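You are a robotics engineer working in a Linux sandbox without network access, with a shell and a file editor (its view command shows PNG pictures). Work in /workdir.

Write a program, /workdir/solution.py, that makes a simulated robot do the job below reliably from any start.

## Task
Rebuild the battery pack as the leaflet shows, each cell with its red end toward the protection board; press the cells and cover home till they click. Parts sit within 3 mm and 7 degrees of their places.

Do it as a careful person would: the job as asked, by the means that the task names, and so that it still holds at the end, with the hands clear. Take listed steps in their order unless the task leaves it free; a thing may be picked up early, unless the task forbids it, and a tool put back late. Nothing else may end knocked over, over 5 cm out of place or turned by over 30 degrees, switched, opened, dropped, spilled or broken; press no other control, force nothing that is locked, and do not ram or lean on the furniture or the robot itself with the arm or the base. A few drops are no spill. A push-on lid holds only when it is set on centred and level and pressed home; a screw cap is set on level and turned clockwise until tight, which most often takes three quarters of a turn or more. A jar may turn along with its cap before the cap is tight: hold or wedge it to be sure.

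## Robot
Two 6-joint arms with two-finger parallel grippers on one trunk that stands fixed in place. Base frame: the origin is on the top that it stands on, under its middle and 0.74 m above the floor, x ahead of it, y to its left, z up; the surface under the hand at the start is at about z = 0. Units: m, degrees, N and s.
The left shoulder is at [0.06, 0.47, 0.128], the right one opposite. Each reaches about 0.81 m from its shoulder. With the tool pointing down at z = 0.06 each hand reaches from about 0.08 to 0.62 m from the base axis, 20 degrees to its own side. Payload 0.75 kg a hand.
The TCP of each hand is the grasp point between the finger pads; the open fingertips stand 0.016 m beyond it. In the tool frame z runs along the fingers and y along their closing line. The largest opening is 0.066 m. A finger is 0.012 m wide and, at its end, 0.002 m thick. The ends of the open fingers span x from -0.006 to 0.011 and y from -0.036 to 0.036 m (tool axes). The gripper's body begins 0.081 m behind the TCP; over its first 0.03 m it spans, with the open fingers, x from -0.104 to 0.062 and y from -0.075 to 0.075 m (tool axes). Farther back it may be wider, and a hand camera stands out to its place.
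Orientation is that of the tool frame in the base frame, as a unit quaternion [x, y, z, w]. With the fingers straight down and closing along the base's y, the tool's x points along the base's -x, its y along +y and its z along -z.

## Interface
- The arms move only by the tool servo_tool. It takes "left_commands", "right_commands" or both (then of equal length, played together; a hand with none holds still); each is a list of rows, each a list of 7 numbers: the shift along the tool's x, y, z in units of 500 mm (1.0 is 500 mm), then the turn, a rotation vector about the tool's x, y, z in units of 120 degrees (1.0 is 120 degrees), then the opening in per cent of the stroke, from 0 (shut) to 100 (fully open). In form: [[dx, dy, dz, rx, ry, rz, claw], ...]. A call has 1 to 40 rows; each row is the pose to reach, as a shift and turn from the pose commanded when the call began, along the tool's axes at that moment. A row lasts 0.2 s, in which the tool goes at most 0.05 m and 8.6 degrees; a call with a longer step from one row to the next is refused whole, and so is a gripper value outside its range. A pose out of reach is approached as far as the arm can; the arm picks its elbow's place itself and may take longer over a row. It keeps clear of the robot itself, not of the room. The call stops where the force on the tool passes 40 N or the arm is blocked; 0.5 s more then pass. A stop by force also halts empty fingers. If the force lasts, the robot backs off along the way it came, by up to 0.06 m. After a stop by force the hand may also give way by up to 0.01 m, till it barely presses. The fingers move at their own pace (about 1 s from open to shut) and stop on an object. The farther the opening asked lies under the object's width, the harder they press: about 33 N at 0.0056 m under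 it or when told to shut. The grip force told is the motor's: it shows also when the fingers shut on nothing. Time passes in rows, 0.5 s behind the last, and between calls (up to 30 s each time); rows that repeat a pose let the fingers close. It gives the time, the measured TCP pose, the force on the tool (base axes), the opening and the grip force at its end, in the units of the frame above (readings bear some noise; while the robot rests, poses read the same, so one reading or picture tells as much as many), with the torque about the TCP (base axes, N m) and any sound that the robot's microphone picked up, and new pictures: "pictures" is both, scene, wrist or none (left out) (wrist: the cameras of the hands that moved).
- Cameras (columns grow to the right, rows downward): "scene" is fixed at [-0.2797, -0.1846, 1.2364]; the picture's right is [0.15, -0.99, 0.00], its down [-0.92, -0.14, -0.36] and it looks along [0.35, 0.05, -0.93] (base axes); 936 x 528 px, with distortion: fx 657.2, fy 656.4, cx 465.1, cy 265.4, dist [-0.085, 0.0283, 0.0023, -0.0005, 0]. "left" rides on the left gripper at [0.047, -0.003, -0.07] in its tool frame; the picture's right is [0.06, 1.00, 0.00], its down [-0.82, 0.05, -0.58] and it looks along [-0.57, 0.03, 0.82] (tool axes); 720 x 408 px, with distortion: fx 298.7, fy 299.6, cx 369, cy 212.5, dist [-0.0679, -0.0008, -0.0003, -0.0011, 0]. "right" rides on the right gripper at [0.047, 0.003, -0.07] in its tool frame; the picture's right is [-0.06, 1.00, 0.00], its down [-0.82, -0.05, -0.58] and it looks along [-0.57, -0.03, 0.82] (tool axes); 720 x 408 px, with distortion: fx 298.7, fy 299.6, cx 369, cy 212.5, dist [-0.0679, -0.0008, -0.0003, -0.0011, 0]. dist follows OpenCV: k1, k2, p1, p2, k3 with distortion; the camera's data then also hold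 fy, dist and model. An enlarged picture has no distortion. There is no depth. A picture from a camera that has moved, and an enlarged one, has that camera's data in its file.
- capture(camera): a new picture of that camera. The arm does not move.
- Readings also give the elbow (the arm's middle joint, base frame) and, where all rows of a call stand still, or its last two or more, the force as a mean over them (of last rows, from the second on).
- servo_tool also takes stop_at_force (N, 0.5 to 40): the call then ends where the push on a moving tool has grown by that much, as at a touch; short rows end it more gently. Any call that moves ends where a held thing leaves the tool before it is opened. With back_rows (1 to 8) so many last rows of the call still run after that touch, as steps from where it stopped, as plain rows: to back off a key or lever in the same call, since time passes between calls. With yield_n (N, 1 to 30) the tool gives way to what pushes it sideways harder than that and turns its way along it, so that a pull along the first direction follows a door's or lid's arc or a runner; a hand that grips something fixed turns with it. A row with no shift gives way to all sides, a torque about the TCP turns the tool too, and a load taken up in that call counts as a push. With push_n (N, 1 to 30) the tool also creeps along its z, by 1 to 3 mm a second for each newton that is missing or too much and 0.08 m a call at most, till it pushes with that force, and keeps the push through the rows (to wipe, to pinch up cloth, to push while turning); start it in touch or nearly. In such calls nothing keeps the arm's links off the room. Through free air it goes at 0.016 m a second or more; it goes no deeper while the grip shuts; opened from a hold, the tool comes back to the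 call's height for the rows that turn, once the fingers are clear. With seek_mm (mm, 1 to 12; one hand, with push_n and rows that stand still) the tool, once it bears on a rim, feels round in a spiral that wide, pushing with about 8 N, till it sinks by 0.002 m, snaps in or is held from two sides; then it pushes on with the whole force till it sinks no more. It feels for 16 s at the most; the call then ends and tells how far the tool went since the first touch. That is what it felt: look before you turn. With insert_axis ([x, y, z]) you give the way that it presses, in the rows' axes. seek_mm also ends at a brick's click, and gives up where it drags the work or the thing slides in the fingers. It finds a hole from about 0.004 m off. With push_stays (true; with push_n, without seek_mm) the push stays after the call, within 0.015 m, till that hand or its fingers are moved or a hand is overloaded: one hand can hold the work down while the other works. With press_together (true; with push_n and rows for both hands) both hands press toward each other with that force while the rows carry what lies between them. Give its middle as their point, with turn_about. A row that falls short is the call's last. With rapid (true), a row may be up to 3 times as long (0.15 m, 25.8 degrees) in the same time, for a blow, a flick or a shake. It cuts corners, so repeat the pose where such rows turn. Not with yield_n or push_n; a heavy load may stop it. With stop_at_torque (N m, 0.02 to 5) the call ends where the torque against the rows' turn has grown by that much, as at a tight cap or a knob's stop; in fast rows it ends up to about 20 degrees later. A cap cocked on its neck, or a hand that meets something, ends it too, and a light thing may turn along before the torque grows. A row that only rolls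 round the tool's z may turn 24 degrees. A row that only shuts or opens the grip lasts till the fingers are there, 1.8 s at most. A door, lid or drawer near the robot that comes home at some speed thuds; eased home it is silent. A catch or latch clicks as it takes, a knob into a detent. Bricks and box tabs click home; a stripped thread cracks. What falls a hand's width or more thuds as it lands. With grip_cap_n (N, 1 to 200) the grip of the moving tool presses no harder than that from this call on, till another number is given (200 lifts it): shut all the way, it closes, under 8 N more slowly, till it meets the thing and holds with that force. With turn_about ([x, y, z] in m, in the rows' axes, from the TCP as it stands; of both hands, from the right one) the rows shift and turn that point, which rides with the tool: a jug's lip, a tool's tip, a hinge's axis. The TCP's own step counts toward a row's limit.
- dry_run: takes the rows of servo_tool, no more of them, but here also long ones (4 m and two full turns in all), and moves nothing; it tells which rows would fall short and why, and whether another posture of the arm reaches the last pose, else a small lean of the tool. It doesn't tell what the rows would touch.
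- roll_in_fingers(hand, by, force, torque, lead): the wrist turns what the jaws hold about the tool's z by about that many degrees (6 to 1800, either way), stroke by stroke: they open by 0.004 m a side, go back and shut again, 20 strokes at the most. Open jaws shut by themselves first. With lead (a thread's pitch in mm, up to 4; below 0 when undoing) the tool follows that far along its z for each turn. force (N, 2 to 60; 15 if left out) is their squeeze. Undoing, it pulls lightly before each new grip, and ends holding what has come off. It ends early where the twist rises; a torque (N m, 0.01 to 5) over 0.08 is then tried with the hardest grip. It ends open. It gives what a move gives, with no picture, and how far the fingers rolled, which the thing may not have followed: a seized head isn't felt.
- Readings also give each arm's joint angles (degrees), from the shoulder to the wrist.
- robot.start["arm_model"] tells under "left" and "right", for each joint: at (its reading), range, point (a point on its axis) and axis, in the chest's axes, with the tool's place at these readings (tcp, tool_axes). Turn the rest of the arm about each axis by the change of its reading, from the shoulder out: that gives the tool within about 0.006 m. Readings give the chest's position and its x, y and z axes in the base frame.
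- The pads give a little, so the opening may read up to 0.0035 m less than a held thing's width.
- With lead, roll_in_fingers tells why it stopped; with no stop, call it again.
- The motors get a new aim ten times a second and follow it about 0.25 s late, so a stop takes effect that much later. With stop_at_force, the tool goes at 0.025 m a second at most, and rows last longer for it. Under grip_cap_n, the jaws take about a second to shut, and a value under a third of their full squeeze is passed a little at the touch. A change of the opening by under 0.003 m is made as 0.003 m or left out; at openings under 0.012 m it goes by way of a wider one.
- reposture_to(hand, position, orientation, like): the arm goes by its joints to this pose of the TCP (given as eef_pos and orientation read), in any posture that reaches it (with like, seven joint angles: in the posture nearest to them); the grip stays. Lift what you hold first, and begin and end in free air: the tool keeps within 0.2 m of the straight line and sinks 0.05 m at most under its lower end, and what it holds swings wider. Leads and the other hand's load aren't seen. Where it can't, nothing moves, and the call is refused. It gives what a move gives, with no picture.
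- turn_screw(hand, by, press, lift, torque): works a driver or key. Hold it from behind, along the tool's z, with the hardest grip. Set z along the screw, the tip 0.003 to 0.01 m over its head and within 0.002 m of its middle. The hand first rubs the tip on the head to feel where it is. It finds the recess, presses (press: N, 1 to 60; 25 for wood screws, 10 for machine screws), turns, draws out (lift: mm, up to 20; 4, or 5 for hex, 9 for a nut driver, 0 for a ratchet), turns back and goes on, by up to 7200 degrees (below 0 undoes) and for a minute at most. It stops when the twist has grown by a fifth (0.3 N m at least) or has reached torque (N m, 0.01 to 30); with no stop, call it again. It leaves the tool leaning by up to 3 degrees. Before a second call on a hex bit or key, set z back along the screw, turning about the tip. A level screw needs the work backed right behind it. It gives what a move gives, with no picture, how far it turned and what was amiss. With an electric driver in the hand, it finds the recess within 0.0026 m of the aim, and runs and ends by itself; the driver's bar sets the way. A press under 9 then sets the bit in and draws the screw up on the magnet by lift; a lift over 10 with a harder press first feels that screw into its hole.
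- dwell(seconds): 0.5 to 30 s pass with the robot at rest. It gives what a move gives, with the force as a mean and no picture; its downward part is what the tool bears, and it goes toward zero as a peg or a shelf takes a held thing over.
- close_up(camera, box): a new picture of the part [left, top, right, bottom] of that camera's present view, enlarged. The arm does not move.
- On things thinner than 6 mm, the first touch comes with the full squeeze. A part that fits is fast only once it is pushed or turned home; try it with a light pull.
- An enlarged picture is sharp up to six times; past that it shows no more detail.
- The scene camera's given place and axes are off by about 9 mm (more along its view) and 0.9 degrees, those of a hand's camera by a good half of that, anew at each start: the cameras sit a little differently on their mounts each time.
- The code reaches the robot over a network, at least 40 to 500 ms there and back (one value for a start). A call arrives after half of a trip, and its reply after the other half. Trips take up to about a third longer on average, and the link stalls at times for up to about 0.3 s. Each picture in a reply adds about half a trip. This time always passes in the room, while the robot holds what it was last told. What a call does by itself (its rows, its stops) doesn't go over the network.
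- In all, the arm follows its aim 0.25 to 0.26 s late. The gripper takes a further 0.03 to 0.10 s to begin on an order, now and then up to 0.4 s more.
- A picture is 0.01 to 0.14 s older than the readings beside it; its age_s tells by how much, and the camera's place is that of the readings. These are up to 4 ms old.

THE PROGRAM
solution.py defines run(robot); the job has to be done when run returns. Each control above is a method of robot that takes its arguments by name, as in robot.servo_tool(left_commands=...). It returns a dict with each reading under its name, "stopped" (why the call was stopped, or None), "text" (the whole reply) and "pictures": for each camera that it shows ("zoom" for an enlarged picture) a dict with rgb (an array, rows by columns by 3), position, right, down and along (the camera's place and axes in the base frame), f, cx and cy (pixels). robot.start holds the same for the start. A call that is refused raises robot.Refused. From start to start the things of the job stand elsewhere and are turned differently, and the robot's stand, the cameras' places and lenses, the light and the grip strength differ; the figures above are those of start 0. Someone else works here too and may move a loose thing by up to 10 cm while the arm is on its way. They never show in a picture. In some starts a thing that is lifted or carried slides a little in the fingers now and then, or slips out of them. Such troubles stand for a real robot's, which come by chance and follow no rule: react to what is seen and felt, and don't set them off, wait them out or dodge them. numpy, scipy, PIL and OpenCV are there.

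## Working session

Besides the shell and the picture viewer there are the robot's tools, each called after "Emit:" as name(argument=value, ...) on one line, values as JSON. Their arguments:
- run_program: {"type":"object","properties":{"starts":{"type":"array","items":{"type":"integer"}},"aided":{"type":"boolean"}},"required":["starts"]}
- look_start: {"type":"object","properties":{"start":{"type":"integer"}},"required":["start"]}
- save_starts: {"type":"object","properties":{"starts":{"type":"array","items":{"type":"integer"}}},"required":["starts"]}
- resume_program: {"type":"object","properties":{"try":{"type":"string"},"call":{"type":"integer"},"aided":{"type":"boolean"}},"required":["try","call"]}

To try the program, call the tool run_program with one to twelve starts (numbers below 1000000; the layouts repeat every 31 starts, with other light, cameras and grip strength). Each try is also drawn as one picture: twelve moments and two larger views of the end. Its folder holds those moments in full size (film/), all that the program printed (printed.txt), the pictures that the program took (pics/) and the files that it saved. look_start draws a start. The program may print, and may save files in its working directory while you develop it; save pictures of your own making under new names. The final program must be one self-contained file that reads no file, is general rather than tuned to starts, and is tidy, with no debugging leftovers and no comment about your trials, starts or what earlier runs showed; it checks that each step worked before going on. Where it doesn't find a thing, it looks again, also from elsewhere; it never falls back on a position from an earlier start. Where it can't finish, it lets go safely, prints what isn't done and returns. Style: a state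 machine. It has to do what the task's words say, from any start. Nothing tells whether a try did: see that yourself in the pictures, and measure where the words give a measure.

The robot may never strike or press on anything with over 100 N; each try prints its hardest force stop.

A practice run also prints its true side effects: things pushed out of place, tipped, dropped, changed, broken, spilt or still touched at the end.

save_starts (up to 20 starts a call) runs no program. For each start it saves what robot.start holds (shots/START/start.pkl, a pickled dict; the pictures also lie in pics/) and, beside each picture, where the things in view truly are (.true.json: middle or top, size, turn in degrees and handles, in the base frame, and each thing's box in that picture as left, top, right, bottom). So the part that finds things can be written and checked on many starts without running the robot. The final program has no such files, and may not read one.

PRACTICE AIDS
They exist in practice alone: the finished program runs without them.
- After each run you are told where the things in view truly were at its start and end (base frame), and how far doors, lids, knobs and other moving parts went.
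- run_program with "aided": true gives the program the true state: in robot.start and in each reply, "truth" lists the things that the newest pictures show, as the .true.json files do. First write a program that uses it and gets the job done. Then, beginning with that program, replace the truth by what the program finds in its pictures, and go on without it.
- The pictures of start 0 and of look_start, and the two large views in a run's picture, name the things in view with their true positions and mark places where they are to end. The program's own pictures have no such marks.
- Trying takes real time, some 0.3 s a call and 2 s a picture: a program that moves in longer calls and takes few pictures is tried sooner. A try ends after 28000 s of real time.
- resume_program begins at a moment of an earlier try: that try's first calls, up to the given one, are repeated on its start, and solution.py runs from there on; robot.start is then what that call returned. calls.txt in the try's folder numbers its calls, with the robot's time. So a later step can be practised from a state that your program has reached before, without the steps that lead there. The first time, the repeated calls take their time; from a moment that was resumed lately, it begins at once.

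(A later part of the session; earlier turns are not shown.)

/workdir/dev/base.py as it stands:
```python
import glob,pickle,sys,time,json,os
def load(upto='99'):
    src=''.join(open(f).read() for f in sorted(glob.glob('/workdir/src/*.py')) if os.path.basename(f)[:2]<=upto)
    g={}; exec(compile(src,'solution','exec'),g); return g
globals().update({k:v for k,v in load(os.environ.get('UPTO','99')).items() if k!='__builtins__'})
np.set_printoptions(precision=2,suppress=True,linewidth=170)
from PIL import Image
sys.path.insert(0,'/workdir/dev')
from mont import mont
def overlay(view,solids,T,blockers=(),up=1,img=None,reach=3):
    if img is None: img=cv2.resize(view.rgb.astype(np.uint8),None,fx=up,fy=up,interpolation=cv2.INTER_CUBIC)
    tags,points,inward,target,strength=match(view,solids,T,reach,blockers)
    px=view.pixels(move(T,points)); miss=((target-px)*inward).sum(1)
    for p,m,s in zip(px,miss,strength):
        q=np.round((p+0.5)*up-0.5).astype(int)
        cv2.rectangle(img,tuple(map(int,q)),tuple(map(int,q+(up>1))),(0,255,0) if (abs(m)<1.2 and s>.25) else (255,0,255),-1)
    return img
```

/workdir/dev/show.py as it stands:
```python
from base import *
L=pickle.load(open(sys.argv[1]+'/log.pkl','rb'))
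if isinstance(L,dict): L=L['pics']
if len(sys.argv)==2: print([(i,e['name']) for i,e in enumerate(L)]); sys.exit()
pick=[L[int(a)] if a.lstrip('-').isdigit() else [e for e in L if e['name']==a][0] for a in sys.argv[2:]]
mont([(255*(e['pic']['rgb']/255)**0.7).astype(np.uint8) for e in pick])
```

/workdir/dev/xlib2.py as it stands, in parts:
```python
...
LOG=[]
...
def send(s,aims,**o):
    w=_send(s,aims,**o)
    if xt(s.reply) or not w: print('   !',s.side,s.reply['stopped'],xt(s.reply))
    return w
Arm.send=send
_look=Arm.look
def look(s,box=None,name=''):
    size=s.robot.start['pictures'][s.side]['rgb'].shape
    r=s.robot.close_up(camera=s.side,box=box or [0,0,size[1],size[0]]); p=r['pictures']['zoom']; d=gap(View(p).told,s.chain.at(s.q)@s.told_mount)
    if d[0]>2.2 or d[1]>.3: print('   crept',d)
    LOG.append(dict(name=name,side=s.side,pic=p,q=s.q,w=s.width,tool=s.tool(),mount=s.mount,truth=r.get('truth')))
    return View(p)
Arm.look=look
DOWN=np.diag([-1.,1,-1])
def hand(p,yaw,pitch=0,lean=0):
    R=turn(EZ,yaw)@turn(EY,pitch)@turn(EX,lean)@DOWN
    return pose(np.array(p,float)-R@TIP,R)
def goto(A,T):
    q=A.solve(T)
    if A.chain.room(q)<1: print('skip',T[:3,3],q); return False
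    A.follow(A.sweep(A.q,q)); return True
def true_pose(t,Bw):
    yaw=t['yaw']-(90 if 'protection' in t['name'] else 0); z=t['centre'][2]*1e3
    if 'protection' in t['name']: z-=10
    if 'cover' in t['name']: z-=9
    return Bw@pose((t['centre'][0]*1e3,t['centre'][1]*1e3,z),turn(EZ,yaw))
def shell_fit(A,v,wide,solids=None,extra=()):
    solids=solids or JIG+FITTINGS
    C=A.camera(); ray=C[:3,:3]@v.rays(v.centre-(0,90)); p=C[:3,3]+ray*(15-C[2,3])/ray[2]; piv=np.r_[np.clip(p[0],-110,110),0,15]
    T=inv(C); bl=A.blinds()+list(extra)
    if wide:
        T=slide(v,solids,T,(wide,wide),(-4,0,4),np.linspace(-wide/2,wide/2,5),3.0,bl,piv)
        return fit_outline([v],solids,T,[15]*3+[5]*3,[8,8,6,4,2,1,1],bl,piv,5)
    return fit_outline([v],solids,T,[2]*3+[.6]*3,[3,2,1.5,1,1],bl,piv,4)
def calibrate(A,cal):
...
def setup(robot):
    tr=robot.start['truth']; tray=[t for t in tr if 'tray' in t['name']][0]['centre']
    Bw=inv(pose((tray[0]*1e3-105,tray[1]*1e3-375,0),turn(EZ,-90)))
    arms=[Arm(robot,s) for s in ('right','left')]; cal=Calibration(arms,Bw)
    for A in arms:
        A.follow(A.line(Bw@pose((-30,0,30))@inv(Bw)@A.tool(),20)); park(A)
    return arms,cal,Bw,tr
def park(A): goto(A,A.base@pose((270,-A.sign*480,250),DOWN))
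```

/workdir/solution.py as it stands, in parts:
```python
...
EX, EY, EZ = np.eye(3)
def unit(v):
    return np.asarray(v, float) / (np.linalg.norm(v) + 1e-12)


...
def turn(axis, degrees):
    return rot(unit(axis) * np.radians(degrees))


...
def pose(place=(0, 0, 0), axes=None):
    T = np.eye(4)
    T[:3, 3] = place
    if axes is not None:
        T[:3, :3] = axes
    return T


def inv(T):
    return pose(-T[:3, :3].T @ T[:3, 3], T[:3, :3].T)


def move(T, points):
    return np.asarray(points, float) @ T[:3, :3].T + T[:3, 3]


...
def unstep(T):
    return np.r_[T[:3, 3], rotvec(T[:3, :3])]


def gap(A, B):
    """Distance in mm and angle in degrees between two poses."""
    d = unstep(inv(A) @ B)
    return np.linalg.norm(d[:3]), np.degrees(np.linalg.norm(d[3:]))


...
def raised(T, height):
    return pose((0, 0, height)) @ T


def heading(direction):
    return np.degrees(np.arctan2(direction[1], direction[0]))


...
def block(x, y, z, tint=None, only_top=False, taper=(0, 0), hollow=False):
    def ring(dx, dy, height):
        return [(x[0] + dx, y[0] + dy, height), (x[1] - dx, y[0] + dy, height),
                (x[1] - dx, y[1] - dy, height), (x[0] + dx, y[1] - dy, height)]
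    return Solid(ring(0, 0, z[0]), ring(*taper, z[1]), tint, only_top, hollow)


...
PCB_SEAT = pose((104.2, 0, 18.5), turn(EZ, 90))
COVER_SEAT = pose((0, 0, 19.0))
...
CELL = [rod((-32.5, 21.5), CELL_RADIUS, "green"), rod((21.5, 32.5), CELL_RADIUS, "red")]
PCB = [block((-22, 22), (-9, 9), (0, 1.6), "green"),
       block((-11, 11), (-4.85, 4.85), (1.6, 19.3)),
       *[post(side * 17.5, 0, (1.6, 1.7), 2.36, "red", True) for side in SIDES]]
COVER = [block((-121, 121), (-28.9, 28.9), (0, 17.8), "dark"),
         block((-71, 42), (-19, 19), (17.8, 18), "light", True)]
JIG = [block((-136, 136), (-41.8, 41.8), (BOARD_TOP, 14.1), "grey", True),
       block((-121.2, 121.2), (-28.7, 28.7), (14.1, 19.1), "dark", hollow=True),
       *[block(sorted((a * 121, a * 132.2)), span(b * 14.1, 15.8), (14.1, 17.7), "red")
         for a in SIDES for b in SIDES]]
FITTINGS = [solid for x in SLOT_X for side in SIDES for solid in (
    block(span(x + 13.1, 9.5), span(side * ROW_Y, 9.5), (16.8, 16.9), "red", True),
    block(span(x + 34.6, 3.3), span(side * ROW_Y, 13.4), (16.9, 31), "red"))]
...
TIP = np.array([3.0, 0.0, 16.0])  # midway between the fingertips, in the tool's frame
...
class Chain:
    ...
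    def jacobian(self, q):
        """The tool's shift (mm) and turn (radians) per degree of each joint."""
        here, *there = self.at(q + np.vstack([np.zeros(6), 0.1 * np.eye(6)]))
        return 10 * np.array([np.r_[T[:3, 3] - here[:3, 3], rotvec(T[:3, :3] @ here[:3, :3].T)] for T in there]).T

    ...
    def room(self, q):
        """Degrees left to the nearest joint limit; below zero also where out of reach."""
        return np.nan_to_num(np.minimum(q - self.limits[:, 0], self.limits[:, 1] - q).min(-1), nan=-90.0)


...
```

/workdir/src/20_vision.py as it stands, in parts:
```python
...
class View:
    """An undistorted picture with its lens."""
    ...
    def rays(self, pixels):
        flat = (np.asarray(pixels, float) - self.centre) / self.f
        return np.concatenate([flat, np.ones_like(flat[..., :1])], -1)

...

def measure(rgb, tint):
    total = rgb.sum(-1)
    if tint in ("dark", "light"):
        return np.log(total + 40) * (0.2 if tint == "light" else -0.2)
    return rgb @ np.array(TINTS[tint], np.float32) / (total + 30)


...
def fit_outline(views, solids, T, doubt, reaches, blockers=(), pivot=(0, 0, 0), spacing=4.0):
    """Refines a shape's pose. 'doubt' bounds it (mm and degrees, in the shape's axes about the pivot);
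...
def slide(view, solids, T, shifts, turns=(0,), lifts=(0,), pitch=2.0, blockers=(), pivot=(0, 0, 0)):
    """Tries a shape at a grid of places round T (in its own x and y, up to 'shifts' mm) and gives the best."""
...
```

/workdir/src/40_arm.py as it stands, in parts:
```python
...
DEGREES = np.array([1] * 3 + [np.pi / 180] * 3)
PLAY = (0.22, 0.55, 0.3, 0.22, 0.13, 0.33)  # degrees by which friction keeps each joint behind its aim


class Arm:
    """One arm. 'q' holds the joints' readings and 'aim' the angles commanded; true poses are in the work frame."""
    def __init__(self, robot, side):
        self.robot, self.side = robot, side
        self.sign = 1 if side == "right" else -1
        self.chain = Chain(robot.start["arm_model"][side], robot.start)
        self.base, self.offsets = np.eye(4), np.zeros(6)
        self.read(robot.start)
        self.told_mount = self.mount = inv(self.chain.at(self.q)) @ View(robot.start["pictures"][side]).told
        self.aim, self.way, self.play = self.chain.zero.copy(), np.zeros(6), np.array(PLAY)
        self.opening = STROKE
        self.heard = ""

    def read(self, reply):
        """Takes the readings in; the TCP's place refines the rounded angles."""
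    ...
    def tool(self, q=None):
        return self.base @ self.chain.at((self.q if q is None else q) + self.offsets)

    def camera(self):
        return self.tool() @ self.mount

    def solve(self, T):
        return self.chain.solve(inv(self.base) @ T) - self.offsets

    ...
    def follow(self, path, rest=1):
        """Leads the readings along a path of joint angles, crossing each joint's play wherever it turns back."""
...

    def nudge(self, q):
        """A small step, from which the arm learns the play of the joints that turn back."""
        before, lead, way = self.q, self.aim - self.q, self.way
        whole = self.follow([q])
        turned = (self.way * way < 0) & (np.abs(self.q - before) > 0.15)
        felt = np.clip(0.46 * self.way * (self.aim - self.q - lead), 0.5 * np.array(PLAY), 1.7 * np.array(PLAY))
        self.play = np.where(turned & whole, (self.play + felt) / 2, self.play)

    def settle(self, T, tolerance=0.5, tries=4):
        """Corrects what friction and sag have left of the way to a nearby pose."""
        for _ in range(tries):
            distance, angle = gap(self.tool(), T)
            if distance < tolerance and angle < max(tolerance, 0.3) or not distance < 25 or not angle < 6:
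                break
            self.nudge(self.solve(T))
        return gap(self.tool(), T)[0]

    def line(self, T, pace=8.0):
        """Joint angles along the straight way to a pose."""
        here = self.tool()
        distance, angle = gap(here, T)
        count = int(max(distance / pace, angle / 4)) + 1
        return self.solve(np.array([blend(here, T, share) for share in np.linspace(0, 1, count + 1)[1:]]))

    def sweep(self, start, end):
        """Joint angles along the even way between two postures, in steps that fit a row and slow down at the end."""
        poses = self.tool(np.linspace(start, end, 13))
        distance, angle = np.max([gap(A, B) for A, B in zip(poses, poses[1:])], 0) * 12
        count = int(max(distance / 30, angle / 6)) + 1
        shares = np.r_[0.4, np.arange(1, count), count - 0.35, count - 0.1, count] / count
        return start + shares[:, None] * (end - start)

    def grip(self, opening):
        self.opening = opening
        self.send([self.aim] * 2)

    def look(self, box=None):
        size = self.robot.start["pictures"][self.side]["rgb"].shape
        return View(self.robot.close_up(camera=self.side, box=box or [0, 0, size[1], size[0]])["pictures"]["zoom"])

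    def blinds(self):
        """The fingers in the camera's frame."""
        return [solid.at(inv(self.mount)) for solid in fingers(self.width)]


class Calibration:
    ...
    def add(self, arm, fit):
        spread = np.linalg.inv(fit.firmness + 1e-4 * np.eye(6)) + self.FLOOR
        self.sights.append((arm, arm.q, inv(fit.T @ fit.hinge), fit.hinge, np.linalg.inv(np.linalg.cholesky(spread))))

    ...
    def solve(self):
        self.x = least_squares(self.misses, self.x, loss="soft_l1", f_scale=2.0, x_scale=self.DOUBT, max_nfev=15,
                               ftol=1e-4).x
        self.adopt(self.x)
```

View /workdir/dev/a.png

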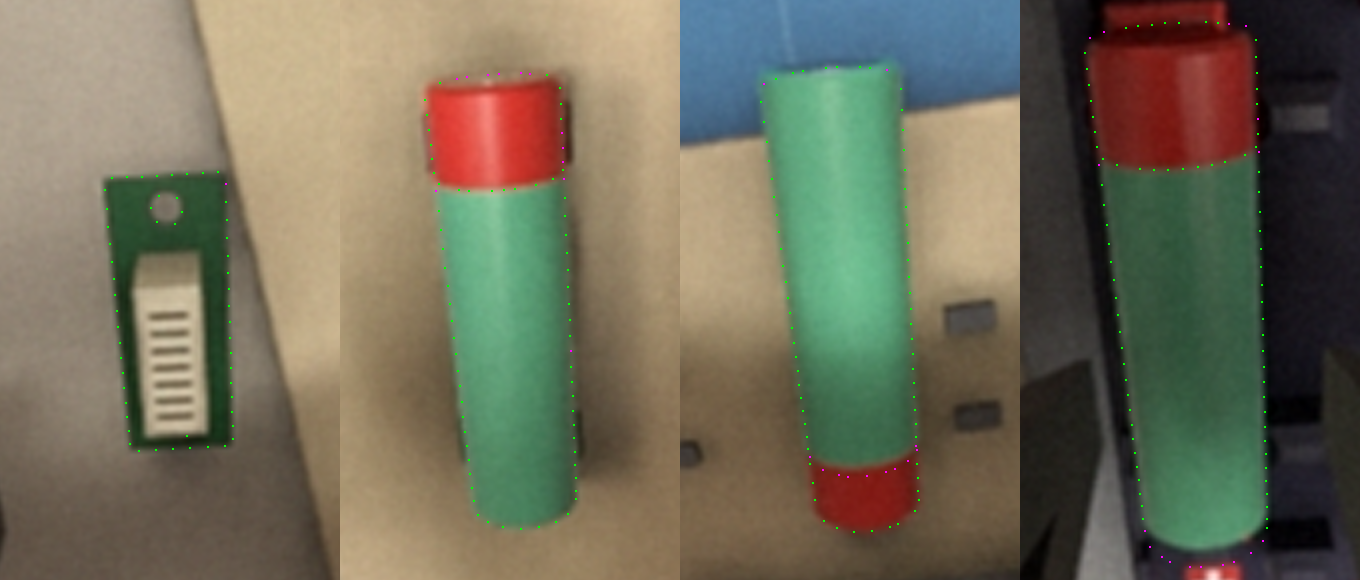

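```bash
cd /workdir && python3 - <<'E'
import pickle
for r in ('004','005'):
    L=pickle.load(open(f'runs/{r}_start5/log.pkl','rb'))
    print(r,type(L),[(i,e.get('name'),round(e['pic']['f'])) for i,e in enumerate(L)] if isinstance(L,list) else L.keys())
E
cat dev/geo5.py | head -60
```

```text
004 <class 'list'> [(0, 'a0', 299), (1, 'a0z', 228), (2, 'a1z', 228), (3, 'a2z', 228), (4, 'a2zz', 557), (5, 'a3z', 228), (6, 'a4z', 228), (7, 'a5z', 228), (8, 'a6z', 228), (9, 'a7z', 228), (10, 'a7zz', 882)]
005 <class 'list'> [(0, 'b0', 228), (1, 'b0z', 639), (2, 'b1', 228), (3, 'b1z', 639), (4, 'b2', 228), (5, 'b2z', 639), (6, 'b3', 228), (7, 'b3z', 639), (8, 'b4', 228), (9, 'b4z', 639), (10, 'b5', 228), (11, 'b5z', 639), (12, 'b6', 228), (13, 'b6z', 639), (14, 'b7', 228), (15, 'b7z', 639), (16, 'b8', 228), (17, 'b8z', 639), (18, 'b9', 228), (19, 'b9z', 639), (20, 'b10', 228), (21, 'b10z', 639), (22, 'b11', 228), (23, 'b11z', 639), (24, 'b12', 228), (25, 'b12z', 639), (26, 'b13', 228), (27, 'b13z', 639), (28, 'b14', 228), (29, 'b14z', 639), (30, 'b15', 228), (31, 'b15z', 639), (32, 'b16', 228), (33, 'b16z', 639)]
from ba import *
L=pickle.load(open('runs/005_start5/log.pkl','rb'))+pickle.load(open('runs/004_start5/log.pkl','rb'))
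D={e['name']:View(e['pic']) for e in L if 'dist' not in e['pic']}; E={e['name']:e for e in L}
P=pickle.load(open('dev/P2.pkl','rb'))
def guess(k):
    C=inv(S2B)@D[k].told; return inv(pose(C[:3,3]+[-5,-7,-11],rot(np.radians([1.8,1.3,0]))@C[:3,:3]))
def search(ks,S,T,r=8,st=4,doubt=[20]*3+[4]*3):
    best=None
    for dx in np.arange(-r,r+1,st):
        for dy in np.arange(-r,r+1,st):
            f=fit_outline([D[k] for k in ks],S,T@pose((dx,dy,0)),doubt,[3,2,1],fingers(E[ks[0]]),spacing=6)
            if best is None or f.support>best.support: best=f
    print(ks,round(best.support,2),unstep(inv(T)@best.T)*[1,1,1,57,57,57]); return best.T
ims=[]
# pcb: x along the long side
par=dict(l=22,w=9,t=1.6,cl=12,cw=4.5,cz=18,cz2=20,tp=1.2,hx=17.5,hr=2.3,c0=0,c1=0)
def pcb(p): return [block((-p['l'],p['l']),(-p['w'],p['w']),(0,p['t']),'green'),block(span(p['c0'],2*p['cl']),span(p['c1'],2*p['cw']),(p['t'],p['cz']),None),block(span(p['c0'],2*p['cl']),span(p['c1'],2*p['cw']),(p['cz'],p['cz2']),None,taper=(p['tp'],p['tp']))]
def pcb2(p): return [block(span(p['c0'],2*p['cl']),span(p['c1'],2*p['cw']),(p['t'],p['cz']),'red'),block(span(p['c0'],2*p['cl']),span(p['c1'],2*p['cw']),(p['cz'],p['cz2']),'red',taper=(p['tp'],p['tp']))]+[post(s*p['hx'],0,(p['t']-.1,p['t']),p['hr'],'red',True) for s in (-1,1)]
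groups=[[f'b{i}z'] for i in range(13,17)]
GP=[search(g,pcb(par),guess(g[0])@inv(S2B)@pose((235,-303,0),turn(EZ,46))) for g in groups]
par,GP=bundle((pcb,pcb2),par,groups,GP,D,E,[6,4,3,2],fixed=('l',),sp=3)
ims+=[overlay(D[g[0]],pcb2(par),T,img=overlay(D[g[0]],pcb(par),T))[100:400,200:560] for g,T in zip(groups,GP)]
# cell
par=dict(r=9,l=32.5,c=20.5,r2=9.1)
def cell(p): return [rod((-p['l'],p['c']),p['r'],'green'),rod((p['c'],p['l']),p['r2'],'red')]
G=[('b9z',(151,0,15),90),('a6z',(151,0,15),90),('b2',(233,130,15),90),('b1',(151,0,15),90),('b7',(151,0,15),90),('b8',(233,130,15),90),('b2',(151,100,15),-90),('b3',(233,130,15),90)]
GP=[search([k],cell(par),P[k]@inv(S2B)@pose(c,turn(EZ,a)),0,doubt=[5,5,5,.01,2,2]) for k,c,a in G]
par,GP=bundle((cell,),par,[[g[0]] for g in G],[P[k]@inv(S2B)@pose(c,turn(EZ,a)) for k,c,a in G],D,E,[6,4,3,2],fixed=('l',),sp=3)
# cover
par=dict(l=121,w=29,h=18,lx0=-70,lx1=35,lw=20,hx0=98,hx1=110,hw=13)
def cover(p): return [block((-p['l'],p['l']),(-p['w'],p['w']),(0,p['h']),'dark'),block((p['lx0'],p['lx1']),(-p['lw'],p['lw']),(p['h'],p['h']+.1),'light',True)]
for k in ('a5z','a6z','a2z','b0','b1','a3z'):
    T=P[k]@inv(S2B)@pose((321,-70,5),turn(EZ,-90))
    T2=search([k],cover(par)[:1],T,0,doubt=[5,5,5,1,1,1])
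def ortho(k,T,z,x,y,s=5):
    X,Y=np.meshgrid(np.arange(x[0],x[1],1/s),np.arange(y[1],y[0],-1/s))
    im=D[k].sample(D[k].pixels(move(T,np.dstack([X,Y,X*0+z]))),D[k].rgb); im=(255*(im/255)**0.6).astype(np.uint8)
    for gx in range(-140,141,10):
        if x[0]<=gx<x[1]: im[::6,int((gx-x[0])*s)]=(255,255,0); cv2.putText(im,str(gx),(int((gx-x[0])*s),12),0,.4,(255,255,0))
    for gy in range(-40,41,10):
        if y[0]<gy<=y[1]: im[int((y[1]-gy)*s),::6]=(255,255,0)
    return im
mont(ims,cols=4); a=np.array(Image.open('dev/a.png'))
b=ortho('a2z',P['a2z']@inv(S2B)@pose((321,-70,5),turn(EZ,-90)),18,(-144,144),(-35,35))
c=ortho('b11',guess('b11')@inv(S2B)@pose((321,-70,5),turn(EZ,-90)),18,(-144,144),(-35,35))
Image.fromarray(np.vstack([a,b,c])).save('dev/a.png')
```

```bash
cd /workdir && python3 dev/show.py runs/010_start2 coverover coverhigh coverhover2 coverlaid coverdone coverend
```

```text
(no output)
```

View /workdir/dev/a.png

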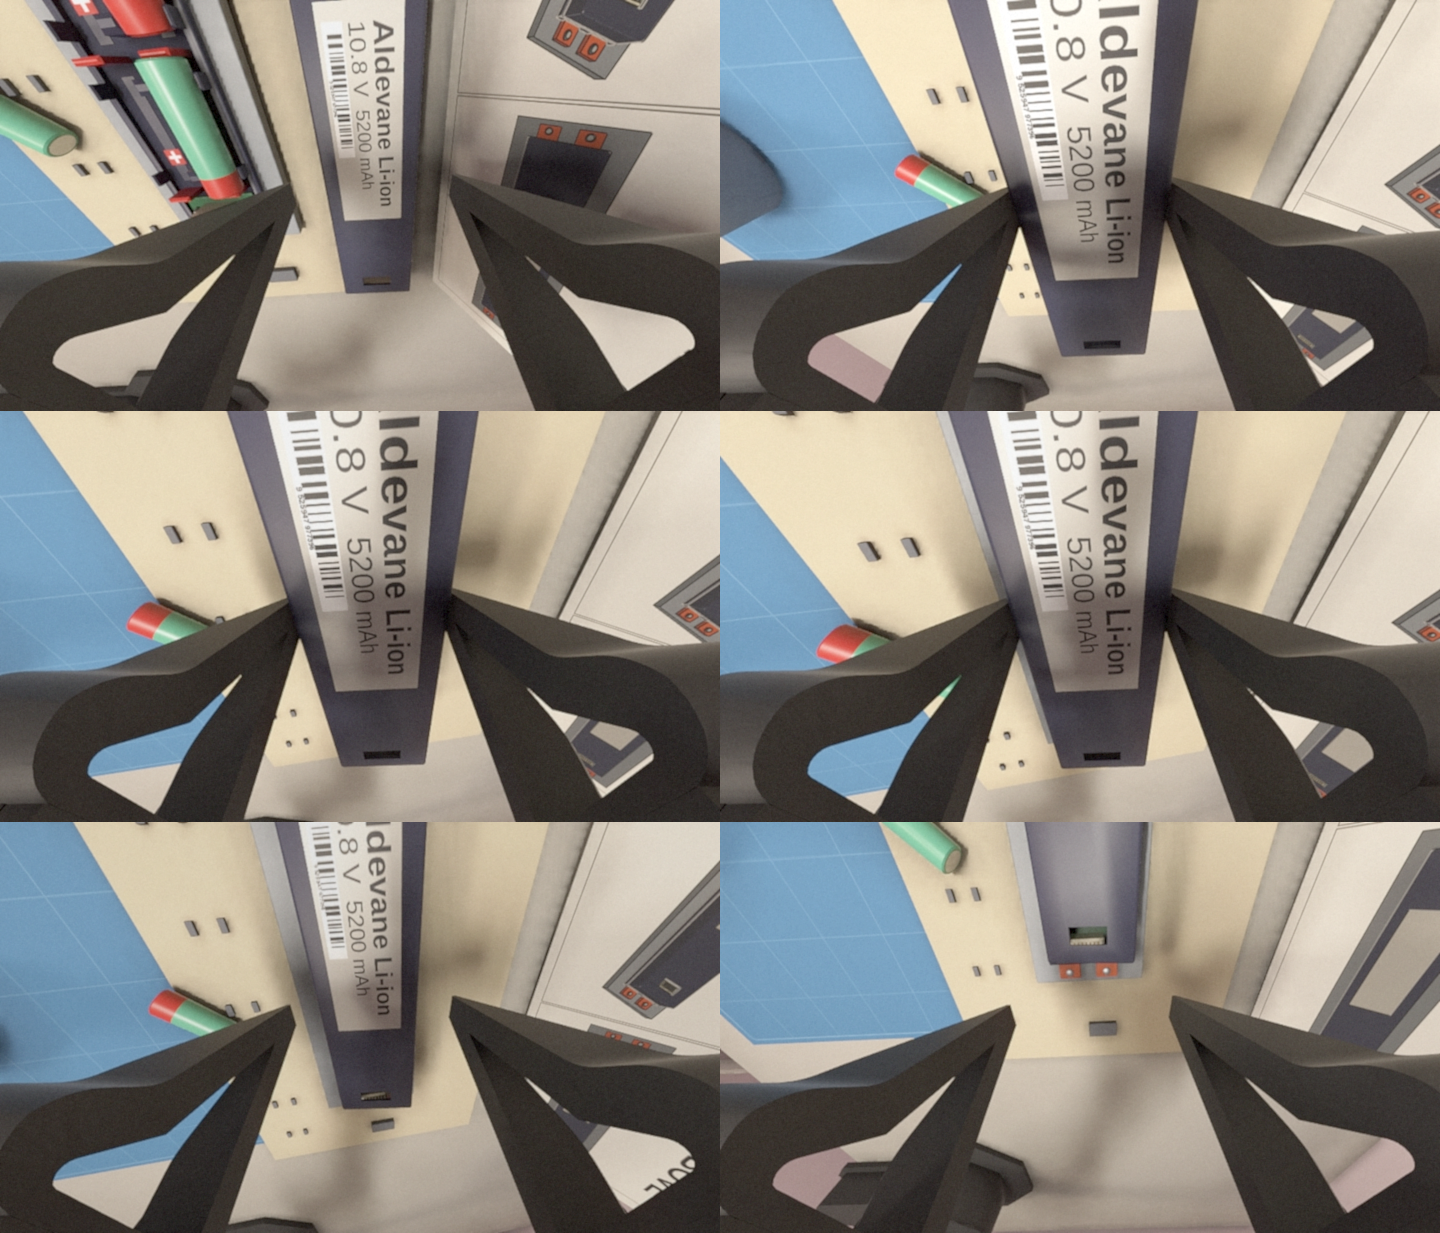

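```bash
cd /workdir && python3 - <<'E'
s=open('src/40_arm.py').read()
a=s.index("    def nudge(self, q):"); b=s.index("    def line(self")
s=s[:a]+'''    def nudge(self, q):
        """A small step, from which the arm learns the play of the joints that turn back."""
        before, lead, way = self.q, self.aim - self.q, self.way
        whole = self.follow([q])
        turned = (self.way * way < 0) & whole
        felt = 0.47 * self.way * (self.aim - self.q - lead)
        felt = np.where(np.abs(self.q - before) > 0.12, felt, np.maximum(1.15 * felt, self.play))
        self.play = np.where(turned, np.clip(0.7 * self.play + 0.3 * felt, 0.5 * PLAY, 1.8 * PLAY), self.play)

    def correction(self, miss, care):
        """The step of waist, shoulder and elbow that promises the least miss; a joint that turns back is less sure."""
        J = care[:, None] * (self.base[:3, :3] @ self.chain.jacobian(self.q)[:3])
        best = (np.sum((care * miss) ** 2), np.zeros(6))
        for joints in ([0], [1], [2], [0, 1], [0, 2], [1, 2], [0, 1, 2]):
            change = np.zeros(6)
            change[joints] = np.linalg.lstsq(J[:, joints], care * miss, rcond=None)[0]
            scatter = np.where(change != 0, 0.055 + 0.2 * self.play * (change * self.way < 0), 0)
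            cost = np.sum((care * miss - J @ change) ** 2) + np.sum((J * scatter) ** 2)
            if cost < best[0] and np.abs(change[joints]).min() > 0.06:
                best = (cost, change)
        return best[1]

    def settle(self, T, across=0.8, height=1.2, angle=1.2, tries=6):
        """Corrects what friction and sag have left of the way to a nearby pose; tells whether it got there."""
        care = across / np.array([across, across, height])
        for attempt in range(tries + 1):
            miss, turned = move(T, TIP) - move(self.tool(), TIP), gap(self.tool(), T)[1]
            if np.linalg.norm(care * miss) < across and turned < angle:
                return True
            change = self.solve(T) - self.q if turned > angle else self.correction(miss, care)
            if attempt == tries or not 0 < np.abs(change).max() < 8:
                return False
            self.nudge(self.q + change)

    def bear(self, load):
        """The lead of each joint, in degrees, that makes the tool press down with a force."""
        J = self.chain.jacobian(self.q)
        return -load * J[2] * np.degrees(1) ** 2 / 1000 / STIFFNESS

'''+s[b:]
s=s.replace("PLAY = (0.22, 0.55, 0.3, 0.22, 0.13, 0.33)  #","PLAY = np.array([0.23, 0.62, 0.24, 0.12, 0.1, 0.25])  #")
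s=s.replace("behind its aim\n","behind its aim\nSTIFFNESS = np.array([43, 350, 340, 12, 40, 12])  # N m a radian\n",1)
s=s.replace("np.array(PLAY)\n","PLAY.copy()\n")
a=s.index("    def look(self"); b=s.index("    def blinds")
s=s[:a]+'''    def look(self, points=None):
        """A picture of the hand's camera, enlarged to some points of the work frame if given."""
        return close_up(self.robot, self.side, None if points is None else move(inv(self.camera()), points))

'''+s[b:]
open('src/40_arm.py','w').write(s)
s=open('src/20_vision.py').read()
s=s.replace("def measure(rgb",'''def close_up(robot, camera, points=None):
    """A camera's whole view without distortion, or the part that holds some points given in the camera's frame."""
    lens = robot.start["pictures"][camera]
    size = np.array(lens["rgb"].shape[1::-1], float)
    corner, part = np.zeros(2), size
    if points is not None:
        flat = np.clip(points[:, :2] / np.maximum(points[:, 2:], 10), -1.3, 1.3)
        flat *= 1 + lens.get("dist", [0])[0] * (flat ** 2).sum(1, keepdims=True)
        pixels = np.clip(flat * lens["f"] + (lens["cx"], lens["cy"]), 0, size)
        part = size * np.clip((np.ptp(pixels, axis=0) / size).max(), 1 / 6, 1)
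        corner = np.clip((pixels.min(0) + pixels.max(0) - part) / 2, 0, size - part)
    box = [int(round(edge)) for edge in (*corner, *(corner + part))]
    return View(robot.close_up(camera=camera, box=box)["pictures"]["zoom"])


def measure(rgb''')
open('src/20_vision.py','w').write(s)
s=open('dev/xlib2.py').read()
a=s.index("_look=Arm.look"); b=s.index("DOWN=")
s=s[:a]+'''_look=Arm.look
def look(s,points=None,name=''):
    v=_look(s,points); p=dict(rgb=v.rgb.astype(np.uint8),f=v.f,cx=v.centre[0],cy=v.centre[1],position=v.told[:3,3]/1e3,right=v.told[:3,0],down=v.told[:3,1],along=v.told[:3,2])
    LOG.append(dict(name=name,side=s.side,pic=p,q=s.q,w=s.width,tool=s.tool(),mount=s.mount))
    return v
Arm.look=look
def around(T,solids,m):
    P=np.vstack([s.corners for s in solids]); lo,hi=P.min(0)-(m,m,0),P.max(0)+(m,m,0)
    return move(T,block(*np.c_[lo,hi]).corners)
'''+s[b:]
s=s.replace("C=A.camera(); ray=C[:3,:3]@v.rays(v.centre-(0,90))","C=A.camera(); ray=C[:3,:3]@np.array([0,-.4,1])")
open('dev/xlib2.py','w').write(s)
E
cat > dev/exp5.py <<'E'
def err(A,goal): return move(A.tool(),TIP)-move(goal,TIP)
def sight(A,name,T,solids,hold,extra,pts):
    v=A.look(pts,name=name)
    h=fit_outline([v],solids,inv(A.mount)@hold,[2,1,2,2,5,2],[2,1.5,1,.7],A.blinds(),spacing=4); hold=A.mount@h.T
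    f=shell_fit(A,v,0,JIG+FITTINGS+extra,[s.at(h.T) for s in solids]); S=A.camera()@f.T
    now=inv(f.T)@h.T
    print(name,f'f{v.f:.0f} hold {h.support:.2f} {h.count} shell {f.support:.2f} {f.count}',unstep(inv(f.hinge)@S@f.hinge)/DEGREES,'part',now[:3,3]-T[:3,3],'inhand',hold[:3,3],hold[:3,0])
    return hold,S
def press(A,p,name,yaw,opening,loads):
    A.opening=opening; T=hand(np.add(p,(0,0,8)),yaw); A.follow(A.line(raised(T,8))); A.follow(A.line(T,4)); ok=A.settle(T); T=raised(T,-8)
    A.follow(A.line(T,3)); print(name,'touch',ok,err(A,T),A.force,A.width); a0=A.aim.copy(); A.heard=''
    for F in loads:
        ok=A.send([a0+A.bear(F)]*3); print('   push',F,err(A,T),A.force)
        if not ok or abs(A.force[2])>35 or 'click' in A.heard: break
    if ok: A.send([a0]*2)
    A.follow(A.line(raised(A.tool(),15)))
def pick(A,name,T,solids,G,opening):
    A.opening=min(66,opening+16); goto(A,raised(G(T),42)); v=A.look(around(T,solids,12),name=name+'over'); C=A.camera()
    T0=slide(v,solids,inv(C)@T,(8,8),(-4,0,4),(-4,0,4),2,A.blinds())
    f=fit_outline([v],solids,T0,[6,6,6,.5 if solids is CELL else 2,6,6],[4,3,2,1,.7],A.blinds(),spacing=4); T1=C@f.T
    print(name,f'f{v.f:.0f} {f.support:.2f}',f.count,T1[:3,3],T1[:3,3]-T[:3,3],T1[:3,0])
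    A.opening=opening; goal=G(T1)
    A.follow(A.line(raised(goal,20))); print('   settle',A.settle(raised(goal,20),1,3),err(A,raised(goal,20))); A.follow(A.line(raised(goal,4),5)); A.follow(A.line(goal,5));  print('   down',err(A,goal),A.settle(goal,1.5,1,2,2),err(A,goal))
    hold=inv(A.tool())@T1; A.grip(0); print('   width',A.width,'hold',hold[:3,3]); A.follow(A.line(raised(A.tool(),50)))
    return hold
def run(robot):
    try: go(robot)
    finally: pickle.dump(LOG,open('log.pkl','wb'))
def go(robot):
    arms,cal,Bw,tr=setup(robot); A=arms[0]
    goto(A,hand((250,0,180),90)); calibrate(A,cal)
    def grasp(height,flipto):
        def G(T):
            yaw=heading(T[:3,0]); c=[hand(T[:3,3]+EZ*height,yaw+f) for f in (0,180)]
            return min(c,key=lambda H:abs(A.solve(H)[5]-flipto))
        return G
    P=true_pose([t for t in tr if 'protection' in t['name']][0],Bw)
    hold=pick(A,'pcb',P,PCB,grasp(9,30),24)
    T=min((PCB_SEAT,PCB_SEAT@pose(axes=turn(EZ,180))),key=lambda T:abs(A.solve(T@inv(hold))[5]-40))
    goto(A,raised(T@inv(hold),45)); A.follow(A.line(raised(T@inv(hold),19)))
    hold,S=sight(A,'pcbhover',T,PCB,hold,[],around(raised(T,10),PCB,22)); goal=S@T@inv(hold)
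    for dz in (9,7): A.follow(A.line(raised(goal,dz),4)); print('   ',dz,err(A,goal),A.settle(raised(goal,dz),.6),err(A,goal))
    A.follow(A.line(raised(goal,-3),3)); print('   laid',err(A,goal),A.force)
    A.grip(20); A.follow(A.line(raised(A.tool(),30))); A.look(around(T,PCB,10),name='pcbdone')
    extra=[s.at(PCB_SEAT) for s in PCB]
    cells=sorted([true_pose(t,Bw) for t in tr if t['name']=='green cell'],key=lambda T:-T[0,3])
    for i,(Cc,(sx,sy)) in enumerate(zip(cells[:3],((56,15),(-13,15),(56,-15)))):
        T=pose((sx,sy,26))
        def G(Cc):
            c=[hand(Cc[:3,3]-EZ*5,heading(Cc[:3,0])+f) for f in (0,180)]
            return max(c,key=lambda H:min(A.chain.room(A.solve(H)),60)+min(60,A.chain.room(A.solve(T@inv(pose(Cc[:3,3],turn(EZ,heading(Cc[:3,0]))))@H))))
        hold=pick(A,f'cell{i}',Cc,CELL,G,30)
        def unroll(hold):
            x=hold[:3,0]; y=unit(np.cross(-EZ,x)); return pose(hold[:3,3],np.c_[x,y,np.cross(x,y)])
        hold=unroll(hold); d=-1
        def at(dx,z,tilt,S=np.eye(4)): return S@pose((sx+d*dx,sy,z),turn(EY,d*tilt))@inv(hold)
        goto(A,at(-1.5,75,8)); A.follow(A.line(at(-1.5,52,8)))
        hold,S=sight(A,f'cell{i}hover',T,CELL,hold,extra,around(raised(T,24),CELL,14)); hold=unroll(hold)
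        if i==0: A.look(move(A.tool()@hold,[(20,-10,0),(36,10,0),(20,0,9)]),name='redzoom'); A.look(move(A.tool()@hold,[(-20,-10,0),(-36,10,0),(-20,0,9)]),name='greenzoom')
        print('   settle',A.settle(at(-1.5,49,8,S),.9,2),err(A,at(-1.5,49,8,S)))
        for k,(dx,z,tilt) in enumerate(((-1.5,41.5,8),(5,41.5,8),(4,35,0),(.5,28,0))):
            g=at(dx,z,tilt,S); A.follow(A.line(g,3))
            if k==0: A.settle(g,1.5,1,2,2)
            print('   P',k,(inv(S)@A.tool()@hold)[:3,3]-(sx,sy,0),A.force)
        A.look(around(T,CELL,14),name=f'cell{i}laid'); A.grip(26); A.follow(A.line(raised(A.tool(),22))); A.look(around(T,CELL,14),name=f'cell{i}free')
        press(A,move(S,(sx,sy,37.5)),f'cell{i}',heading(A.tool()[:3,0])+180,9,(5,9,13,17,21,25,29,33))
        A.grip(40); A.look(around(T,CELL,14),name=f'cell{i}done'); A.follow(A.line(raised(A.tool(),25)))
        extra+=[s.at(T) for s in CELL]
    K=true_pose([t for t in tr if 'cover' in t['name']][0],Bw)
    A.opening=66; goto(A,hand((0,0,62),0)); v=A.look(name='precover'); f=shell_fit(A,v,0,JIG+FITTINGS+extra); S=A.camera()@f.T; print('precover',f.support,unstep(S)/DEGREES)
    hold=pick(A,'cover',K,COVER,lambda T:hand(T[:3,3]+EZ*6,heading(T[:3,0])),66)
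    T=COVER_SEAT; goto(A,raised(T@inv(hold),45)); A.follow(A.line(raised(T@inv(hold),26)))
    hold,_=sight(A,'coverhover',T,COVER,hold,extra,None); goal=S@T@inv(hold)
    for dz in (22,14,9): A.follow(A.line(raised(goal,dz),4)); print('   ',dz,err(A,goal),A.settle(raised(goal,dz),.6,1.5,.5),err(A,goal),gap(A.tool(),goal)[1],A.force)
    for dz in (6,3,0,-3): A.follow(A.line(raised(goal,dz),3)); print('   ',dz,err(A,goal),A.force)
    A.look(name='coverlaid'); A.grip(66); A.follow(A.line(raised(A.tool(),35))); A.look(name='coverfree')
    for x in (0,80,-40):
        press(A,move(S,(x,0,39)),f'cover{x}',0,20,(5,9,13,17,21,25,29,33))
    A.grip(66); goto(A,hand((150,-10,70),180,0)); A.look(name='coverend'); goto(A,hand((250,0,180),90)); park(A)
E
cat src/*.py dev/xlib2.py dev/exp5.py > solution.py; python3 -c "import solution"
```

```text
(no output)
```

Emit:
run_program(starts=[2], aided=true)

```text
start 2: the program ran to its end; ended at 441 s after 278 calls; force stops 0; side effects: none; picture: runs/013_start2/film.png
truly, at the start (base frame, m): green protection board middle [0.296, -0.235, 0.01], turned 77.0 degrees; green cell middle [0.17, 0.124, 0.014], turned -123.0 degrees; green cell middle [0.181, -0.034, 0.014], turned 136.0 degrees; green cell middle [0.187, -0.092, 0.014], turned -4.0 degrees; green cell middle [0.201, -0.15, 0.015], turned 90.0 degrees; green cell middle [0.283, 0.18, 0.015], turned 90.0 degrees; green cell middle [0.358, 0.18, 0.015], turned -90.0 degrees; battery cover middle [0.383, -0.081, 0.014], turned -92.0 degrees; battery shell middle [0.283, 0.0, 0.019], turned -90.0 degrees; beige kit board middle [0.283, 0.0, 0.006], turned -90.0 degrees; battery leaflet middle [0.528, 0.0, 0.133], turned -90.0 degrees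; grey tray middle [0.388, 0.375, 0.02], turned -90.0 degrees; yellow cloth middle [0.396, 0.396, 0.023], its own corners [[0.417, 0.285, 0.005], [0.427, 0.399, 0.005], [0.317, 0.472, 0.005], [0.451, 0.364, 0.005]], 21% lying open
truly, at the end (base frame, m): green protection board middle [0.283, -0.104, 0.028], turned 90.0 degrees; green cell middle [0.171, 0.125, 0.014], turned -123.0 degrees; green cell middle [0.298, 0.014, 0.026], turned -89.0 degrees; green cell middle [0.283, 0.181, 0.015], turned 90.0 degrees; green cell middle [0.358, 0.181, 0.015], turned -90.0 degrees; battery cover middle [0.283, 0.001, 0.029], turned -90.0 degrees; yellow cloth middle [0.396, 0.396, 0.023], its own corners [[0.417, 0.285, 0.005], [0.427, 0.399, 0.005], [0.317, 0.472, 0.005], [0.451, 0.364, 0.005]], 21% lying open; grey tray middle [0.388, 0.375, 0.02], turned -90.0 degrees
0.25  0.28 -3.88] [-1.06 -1.21 13.75]
   push 25 [ 0.7   0.38 -4.07] [-0.42  1.04 15.67]
   push 29 [ 0.96  0.44 -4.07] [ 0.35  0.84 18.07]
   push 33 [ 0.93  0.47 -4.28] [-0.05  0.68 21.44]
precover 0.9052132701421801 [-0.21 -0.02 -0.1   0.03  0.3   0.42]
cover f306 0.55 520 [ 79.08 101.43   6.43] [-1.92  1.43  1.43] [ 1.   -0.05 -0.04]
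   settle True [0.82 0.15 0.41]
   down [ 0.08 -0.4  -0.58] True [ 0.08 -0.4  -0.58]
   width 56.5 hold [ 3.11  0.41 21.42]
coverhover f228 hold 0.74 621 shell 0.00 0 [-0.  0.  0.  0.  0.  0.] part [ 2.36 -0.47 24.41] inhand [ 0.76 -0.09 23.91] [-1.    0.01  0.01]
    22 [ 0.56 -0.33 20.99] True [ 0.11 -0.21 23.3 ] 0.14427635488571036 [-0.5 -0.5 -3.6]
    14 [-0.78  1.78 15.96] True [ 0.04 -0.06 13.73] 0.30695562769034584 [ 2.8  6.4 -1.6]
    9 [ 0.93 -1.57  8.8 ] True [-0.02  0.02  9.32] 0.289006858851992 [-4.4 -8.1 -0.7]
    6 [-1.55  1.    7.95] [0.1 2.7 4.9]
    3 [-0.46  0.4   3.56] [0.9 3.5 5. ]
    0 [-0.11  0.43  0.77] [1.4 2.9 6. ]
    -3 [-0.14  0.45  0.67] [ 1.4 -0.2  8.7]
cover0 touch False [-0.02  1.3   0.63] [1.  1.4 5.4] 19.599999999999998
   push 5 [-0.06  1.41  0.62] [-2.02 -2.35  7.17]
   push 9 [-0.15  1.51  0.53] [ 0.9   2.02 11.07]
   push 13 [-0.1   1.53  0.44] [ 0.35  1.77 13.71]
   ! right None ['heard: snap']
   push 17 [ 0.05  1.71 -0.44] [ 0.7   2.43 16.5 ]
   push 21 [ 0.05  1.61 -0.44] [ 1.14  3.07 18.91]
   push 25 [ 0.04  1.72 -0.45] [ 0.33  1.75 21.81]
   push 29 [ 0.04  1.72 -0.45] [ 1.48  3.1  25.05]
   push 33 [ 0.04  1.71 -0.55] [ 1.25  2.92 27.99]
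cover80 touch True [-0.45  1.44  2.1 ] [1.3 0.5 1.9] 19.599999999999998
   push 5 [ 1.32  1.27 -0.01] [0.66 0.44 3.43]
   push 9 [ 1.31  1.27 -0.05] [ 0.86 -0.68  8.36]
   push 13 [ 1.29  1.25 -0.14] [ 0.68 -0.37 11.47]
   push 17 [ 1.25  1.18 -0.1 ] [ 1.72  1.18 15.41]
   push 21 [ 1.24  1.19 -0.14] [ 1.31  0.07 17.25]
   push 25 [ 1.24  1.18 -0.23] [ 0.42 -1.19 18.35]
   push 29 [ 1.26  1.14 -0.22] [ 0.4  -1.43 18.76]
   push 33 [ 1.26  1.14 -0.22] [ 0.19 -1.54 22.41]
cover-40 touch True [ 3.    2.96 -0.31] [-2.2 -5.3  0.7] 19.599999999999998
   push 5 [ 2.77  3.07 -0.62] [-3.1  -7.14  5.16]
   push 9 [ 2.75  3.14 -0.62] [ 0.36  1.34 10.1 ]
   push 13 [ 2.79  3.12 -0.59] [ 0.56 -0.03 13.34]
   push 17 [ 2.75  3.14 -0.7 ] [ 1.24  1.91 17.66]
   push 21 [ 2.72  3.15 -0.68] [ 0.48  0.46 18.4 ]
   push 25 [ 2.75  3.18 -0.66] [ 0.74  1.03 21.24]
   push 29 [ 2.72  3.15 -0.68] [-2.72 -5.89 21.88]
   push 33 [ 2.72  3.15 -0.68] [-0.04 -0.15 26.89]
```

```bash
cd /workdir && cat runs/013_start2/printed.txt | cut -c1-220 | tail -n +10 | head -95
```

```text
  res 1.6530837046863387
pcb f695 1.00 176 [234.91  14.34  -1.22] [-0.09  1.34 -1.22] [0.23 0.97 0.  ]
   settle True [ 0.07 -0.49  1.5 ]
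   down [ 0.98 -0.73 -0.43] True [ 0.98 -0.73 -0.43]
   width 7.7 hold [ 2.49  1.15 24.56]
pcbhover f417 hold 0.95 77 shell 0.83 565 [-0.03  0.56  0.43 -0.32  0.1  -0.  ] part [-1.97 -0.37 22.46] inhand [ 3.46  0.1  22.91] [-1.   -0.01  0.02]
    9 [-0.25  1.14  8.45] True [ 0.3  -0.21  9.82]
    7 [ 0.62 -0.83  6.67] False [0.33 0.6  6.69]
   laid [-0.09  0.41 -0.35] [1.5 1.1 9.7]
cell0 f530 0.74 191 [151.1  -82.5   13.12] [ 1.1  -0.5  -1.88] [-1.    0.    0.04]
   settle True [0.25 0.17 0.01]
   down [ 0.57 -0.28 -0.07] True [ 0.57 -0.28 -0.07]
   width 16.9 hold [ 3.56  0.27 10.93]
cell0hover f348 hold 0.90 135 shell 0.81 347 [-0.55  0.02 -0.02  0.53  0.39 -0.05] part [ 2.07  0.51 30.9 ] inhand [4.66 0.25 7.59] [ 1.    0.   -0.06]
   settle True [ 0.45 -0.28 -1.06]
   P 0 [ 1.99 -0.28 40.25] [-2.9 -6.  -0.2]
   P 1 [-1.35  0.05 41.88] [ -4.4 -10.1   0.3]
   P 2 [ 0.1   1.25 35.11] [ 2.3 -0.1  0.5]
   P 3 [-0.06  1.93 33.76] [-1.5 -6.1  7.7]
cell0 touch True [-0.43  0.93  2.79] [-0.2 -0.7  4.3] 9.9
   push 5 [-0.71  0.2   0.67] [-1.33 -1.5   6.52]
   push 9 [-0.7   0.2   0.57] [-0.31  0.1   8.77]
   ! right None ['heard: snap']
   push 13 [-0.42 -0.08 -4.01] [0.55 1.43 6.8 ]
   push 17 [ 0.13  0.02 -4.42] [0.55 1.38 9.67]
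   push 21 [ 1.45  0.34 -4.62] [ 0.05  0.04 13.56]
   push 25 [ 1.7  0.3 -4.7] [-0.65 -1.76 16.41]
   push 29 [ 1.45  0.3  -4.99] [ 1.3   1.9  20.88]
   push 33 [ 1.45  0.2  -5.01] [ 0.3  -0.15 22.02]
cell1 f514 0.83 184 [ 92.08 -93.12  12.77] [ 0.08  2.88 -1.23] [ 0.07  0.99 -0.09]
   settle True [ 0.63 -0.66 -0.87]
   down [-0.14  0.46  1.23] True [-0.09  0.44  0.74]
   width 16.9 hold [ 3.43 -0.12 11.74]
cell1hover f386 hold 0.67 134 shell 0.92 478 [ 0.2   0.17  0.33  0.13 -0.36  0.17] part [ 2.44 -0.25 23.77] inhand [ 3.44  0.13 10.37] [-0.99 -0.01  0.1 ]
   settle True [-0.13  0.49  0.04]
   P 0 [ 2.09 -0.17 42.32] [ 5.8 12.3 -1.1]
   P 1 [-0.9   0.83 45.33] [ -6.8 -18.6   2.6]
   P 2 [ 1.63  3.08 35.98] [4.  3.3 3.6]
   P 3 [ 1.73  1.47 30.26] [-1.7 -8.1  8.7]
cell1 touch False [ 0.24 -0.25  0.58] [0.9 2.2 1.7] 9.9
   push 5 [ 0.31 -0.03 -0.22] [1.56 0.79 5.19]
   push 9 [ 0.44 -0.25 -1.32] [-0.06 -1.58  6.25]
   ! right None ['heard: snap']
   push 13 [ 0.39 -0.2  -4.22] [ 1.11 -0.73  6.68]
   push 17 [ 0.48 -0.02 -4.64] [-1.33 -5.38 10.65]
   push 21 [ 0.47 -0.02 -4.63] [ 0.85 -0.99 12.7 ]
   push 25 [ 0.45 -0.01 -4.74] [ 2.72  3.46 17.09]
   push 29 [ 0.44 -0.04 -4.73] [ 1.29 -0.43 18.02]
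   push 33 [ 0.35 -0.14 -4.83] [ 1.33 -0.43 20.28]
cell2 f509 0.87 188 [  34.19 -100.88   13.25] [ 0.19  1.12 -0.75] [-0.7  -0.71  0.04]
   settle True [-0.58 -0.69 -0.39]
   down [1.49 0.44 1.05] True [-0.11  0.99  0.24]
   width 16.9 hold [ 3.61 -0.75 11.24]
cell2hover f360 hold 0.78 143 shell 0.70 429 [-0.8   0.06 -0.41  0.51  0.16 -0.09] part [ 0.77  0.75 32.19] inhand [ 3.85 -0.27  9.61] [ 1.    0.01 -0.05]
   settle True [-0.32  0.23  0.48]
   P 0 [ 1.04  0.92 41.2 ] [ 0.2 -0.2  1.7]
   P 1 [-1.4  -0.25 38.76] [-2.8 -9.1  1.1]
   P 2 [-0.32  0.85 32.92] [ 1.4  2.7 -1.2]
   P 3 [-0.67  0.86 31.86] [-0.3 -1.3  1.8]
cell2 touch True [-1.96  1.94  3.11] [0.3 1.3 2.6] 9.9
   push 5 [-1.57  0.56  1.32] [-0.82  1.29  5.33]
   push 9 [-1.18  0.17 -0.59] [-0.82  0.86  6.  ]
   push 13 [-1.29  0.48 -1.7 ] [0.4  2.81 7.55]
   ! right None ['heard: snap']
   push 17 [-0.41  0.23 -3.7 ] [0.02 1.57 8.62]
   push 21 [ 0.25  0.28 -3.88] [-1.06 -1.21 13.75]
   push 25 [ 0.7   0.38 -4.07] [-0.42  1.04 15.67]
   push 29 [ 0.96  0.44 -4.07] [ 0.35  0.84 18.07]
   push 33 [ 0.93  0.47 -4.28] [-0.05  0.68 21.44]
precover 0.9052132701421801 [-0.21 -0.02 -0.1   0.03  0.3   0.42]
cover f306 0.55 520 [ 79.08 101.43   6.43] [-1.92  1.43  1.43] [ 1.   -0.05 -0.04]
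   settle True [0.82 0.15 0.41]
   down [ 0.08 -0.4  -0.58] True [ 0.08 -0.4  -0.58]
   width 56.5 hold [ 3.11  0.41 21.42]
coverhover f228 hold 0.74 621 shell 0.00 0 [-0.  0.  0.  0.  0.  0.] part [ 2.36 -0.47 24.41] inhand [ 0.76 -0.09 23.91] [-1.    0.01  0.01]
    22 [ 0.56 -0.33 20.99] True [ 0.11 -0.21 23.3 ] 0.14427635488571036 [-0.5 -0.5 -3.6]
    14 [-0.78  1.78 15.96] True [ 0.04 -0.06 13.73] 0.30695562769034584 [ 2.8  6.4 -1.6]
    9 [ 0.93 -1.57  8.8 ] True [-0.02  0.02  9.32] 0.289006858851992 [-4.4 -8.1 -0.7]
    6 [-1.55  1.    7.95] [0.1 2.7 4.9]
    3 [-0.46  0.4   3.56] [0.9 3.5 5. ]
    0 [-0.11  0.43  0.77] [1.4 2.9 6. ]
    -3 [-0.14  0.45  0.67] [ 1.4 -0.2  8.7]
cover0 touch False [-0.02  1.3   0.63] [1.  1.4 5.4] 19.599999999999998
   push 5 [-0.06  1.41  0.62] [-2.02 -2.35  7.17]
   push 9 [-0.15  1.51  0.53] [ 0.9   2.02 11.07]
   push 13 [-0.1   1.53  0.44] [ 0.35  1.77 13.71]
   ! right None ['heard: snap']
   push 17 [ 0.05  1.71 -0.44] [ 0.7   2.43 16.5 ]
   push 21 [ 0.05  1.61 -0.44] [ 1.14  3.07 18.91]
   push 25 [ 0.04  1.72 -0.45] [ 0.33  1.75 21.81]
   push 29 [ 0.04  1.72 -0.45] [ 1.48  3.1  25.05]
   push 33 [ 0.04  1.71 -0.55] [ 1.25  2.92 27.99]
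cover80 touch True [-0.45  1.44  2.1 ] [1.3 0.5 1.9] 19.599999999999998
   push 5 [ 1.32  1.27 -0.01] [0.66 0.44 3.43]
   push 9 [ 1.31  1.27 -0.05] [ 0.86 -0.68  8.36]
```

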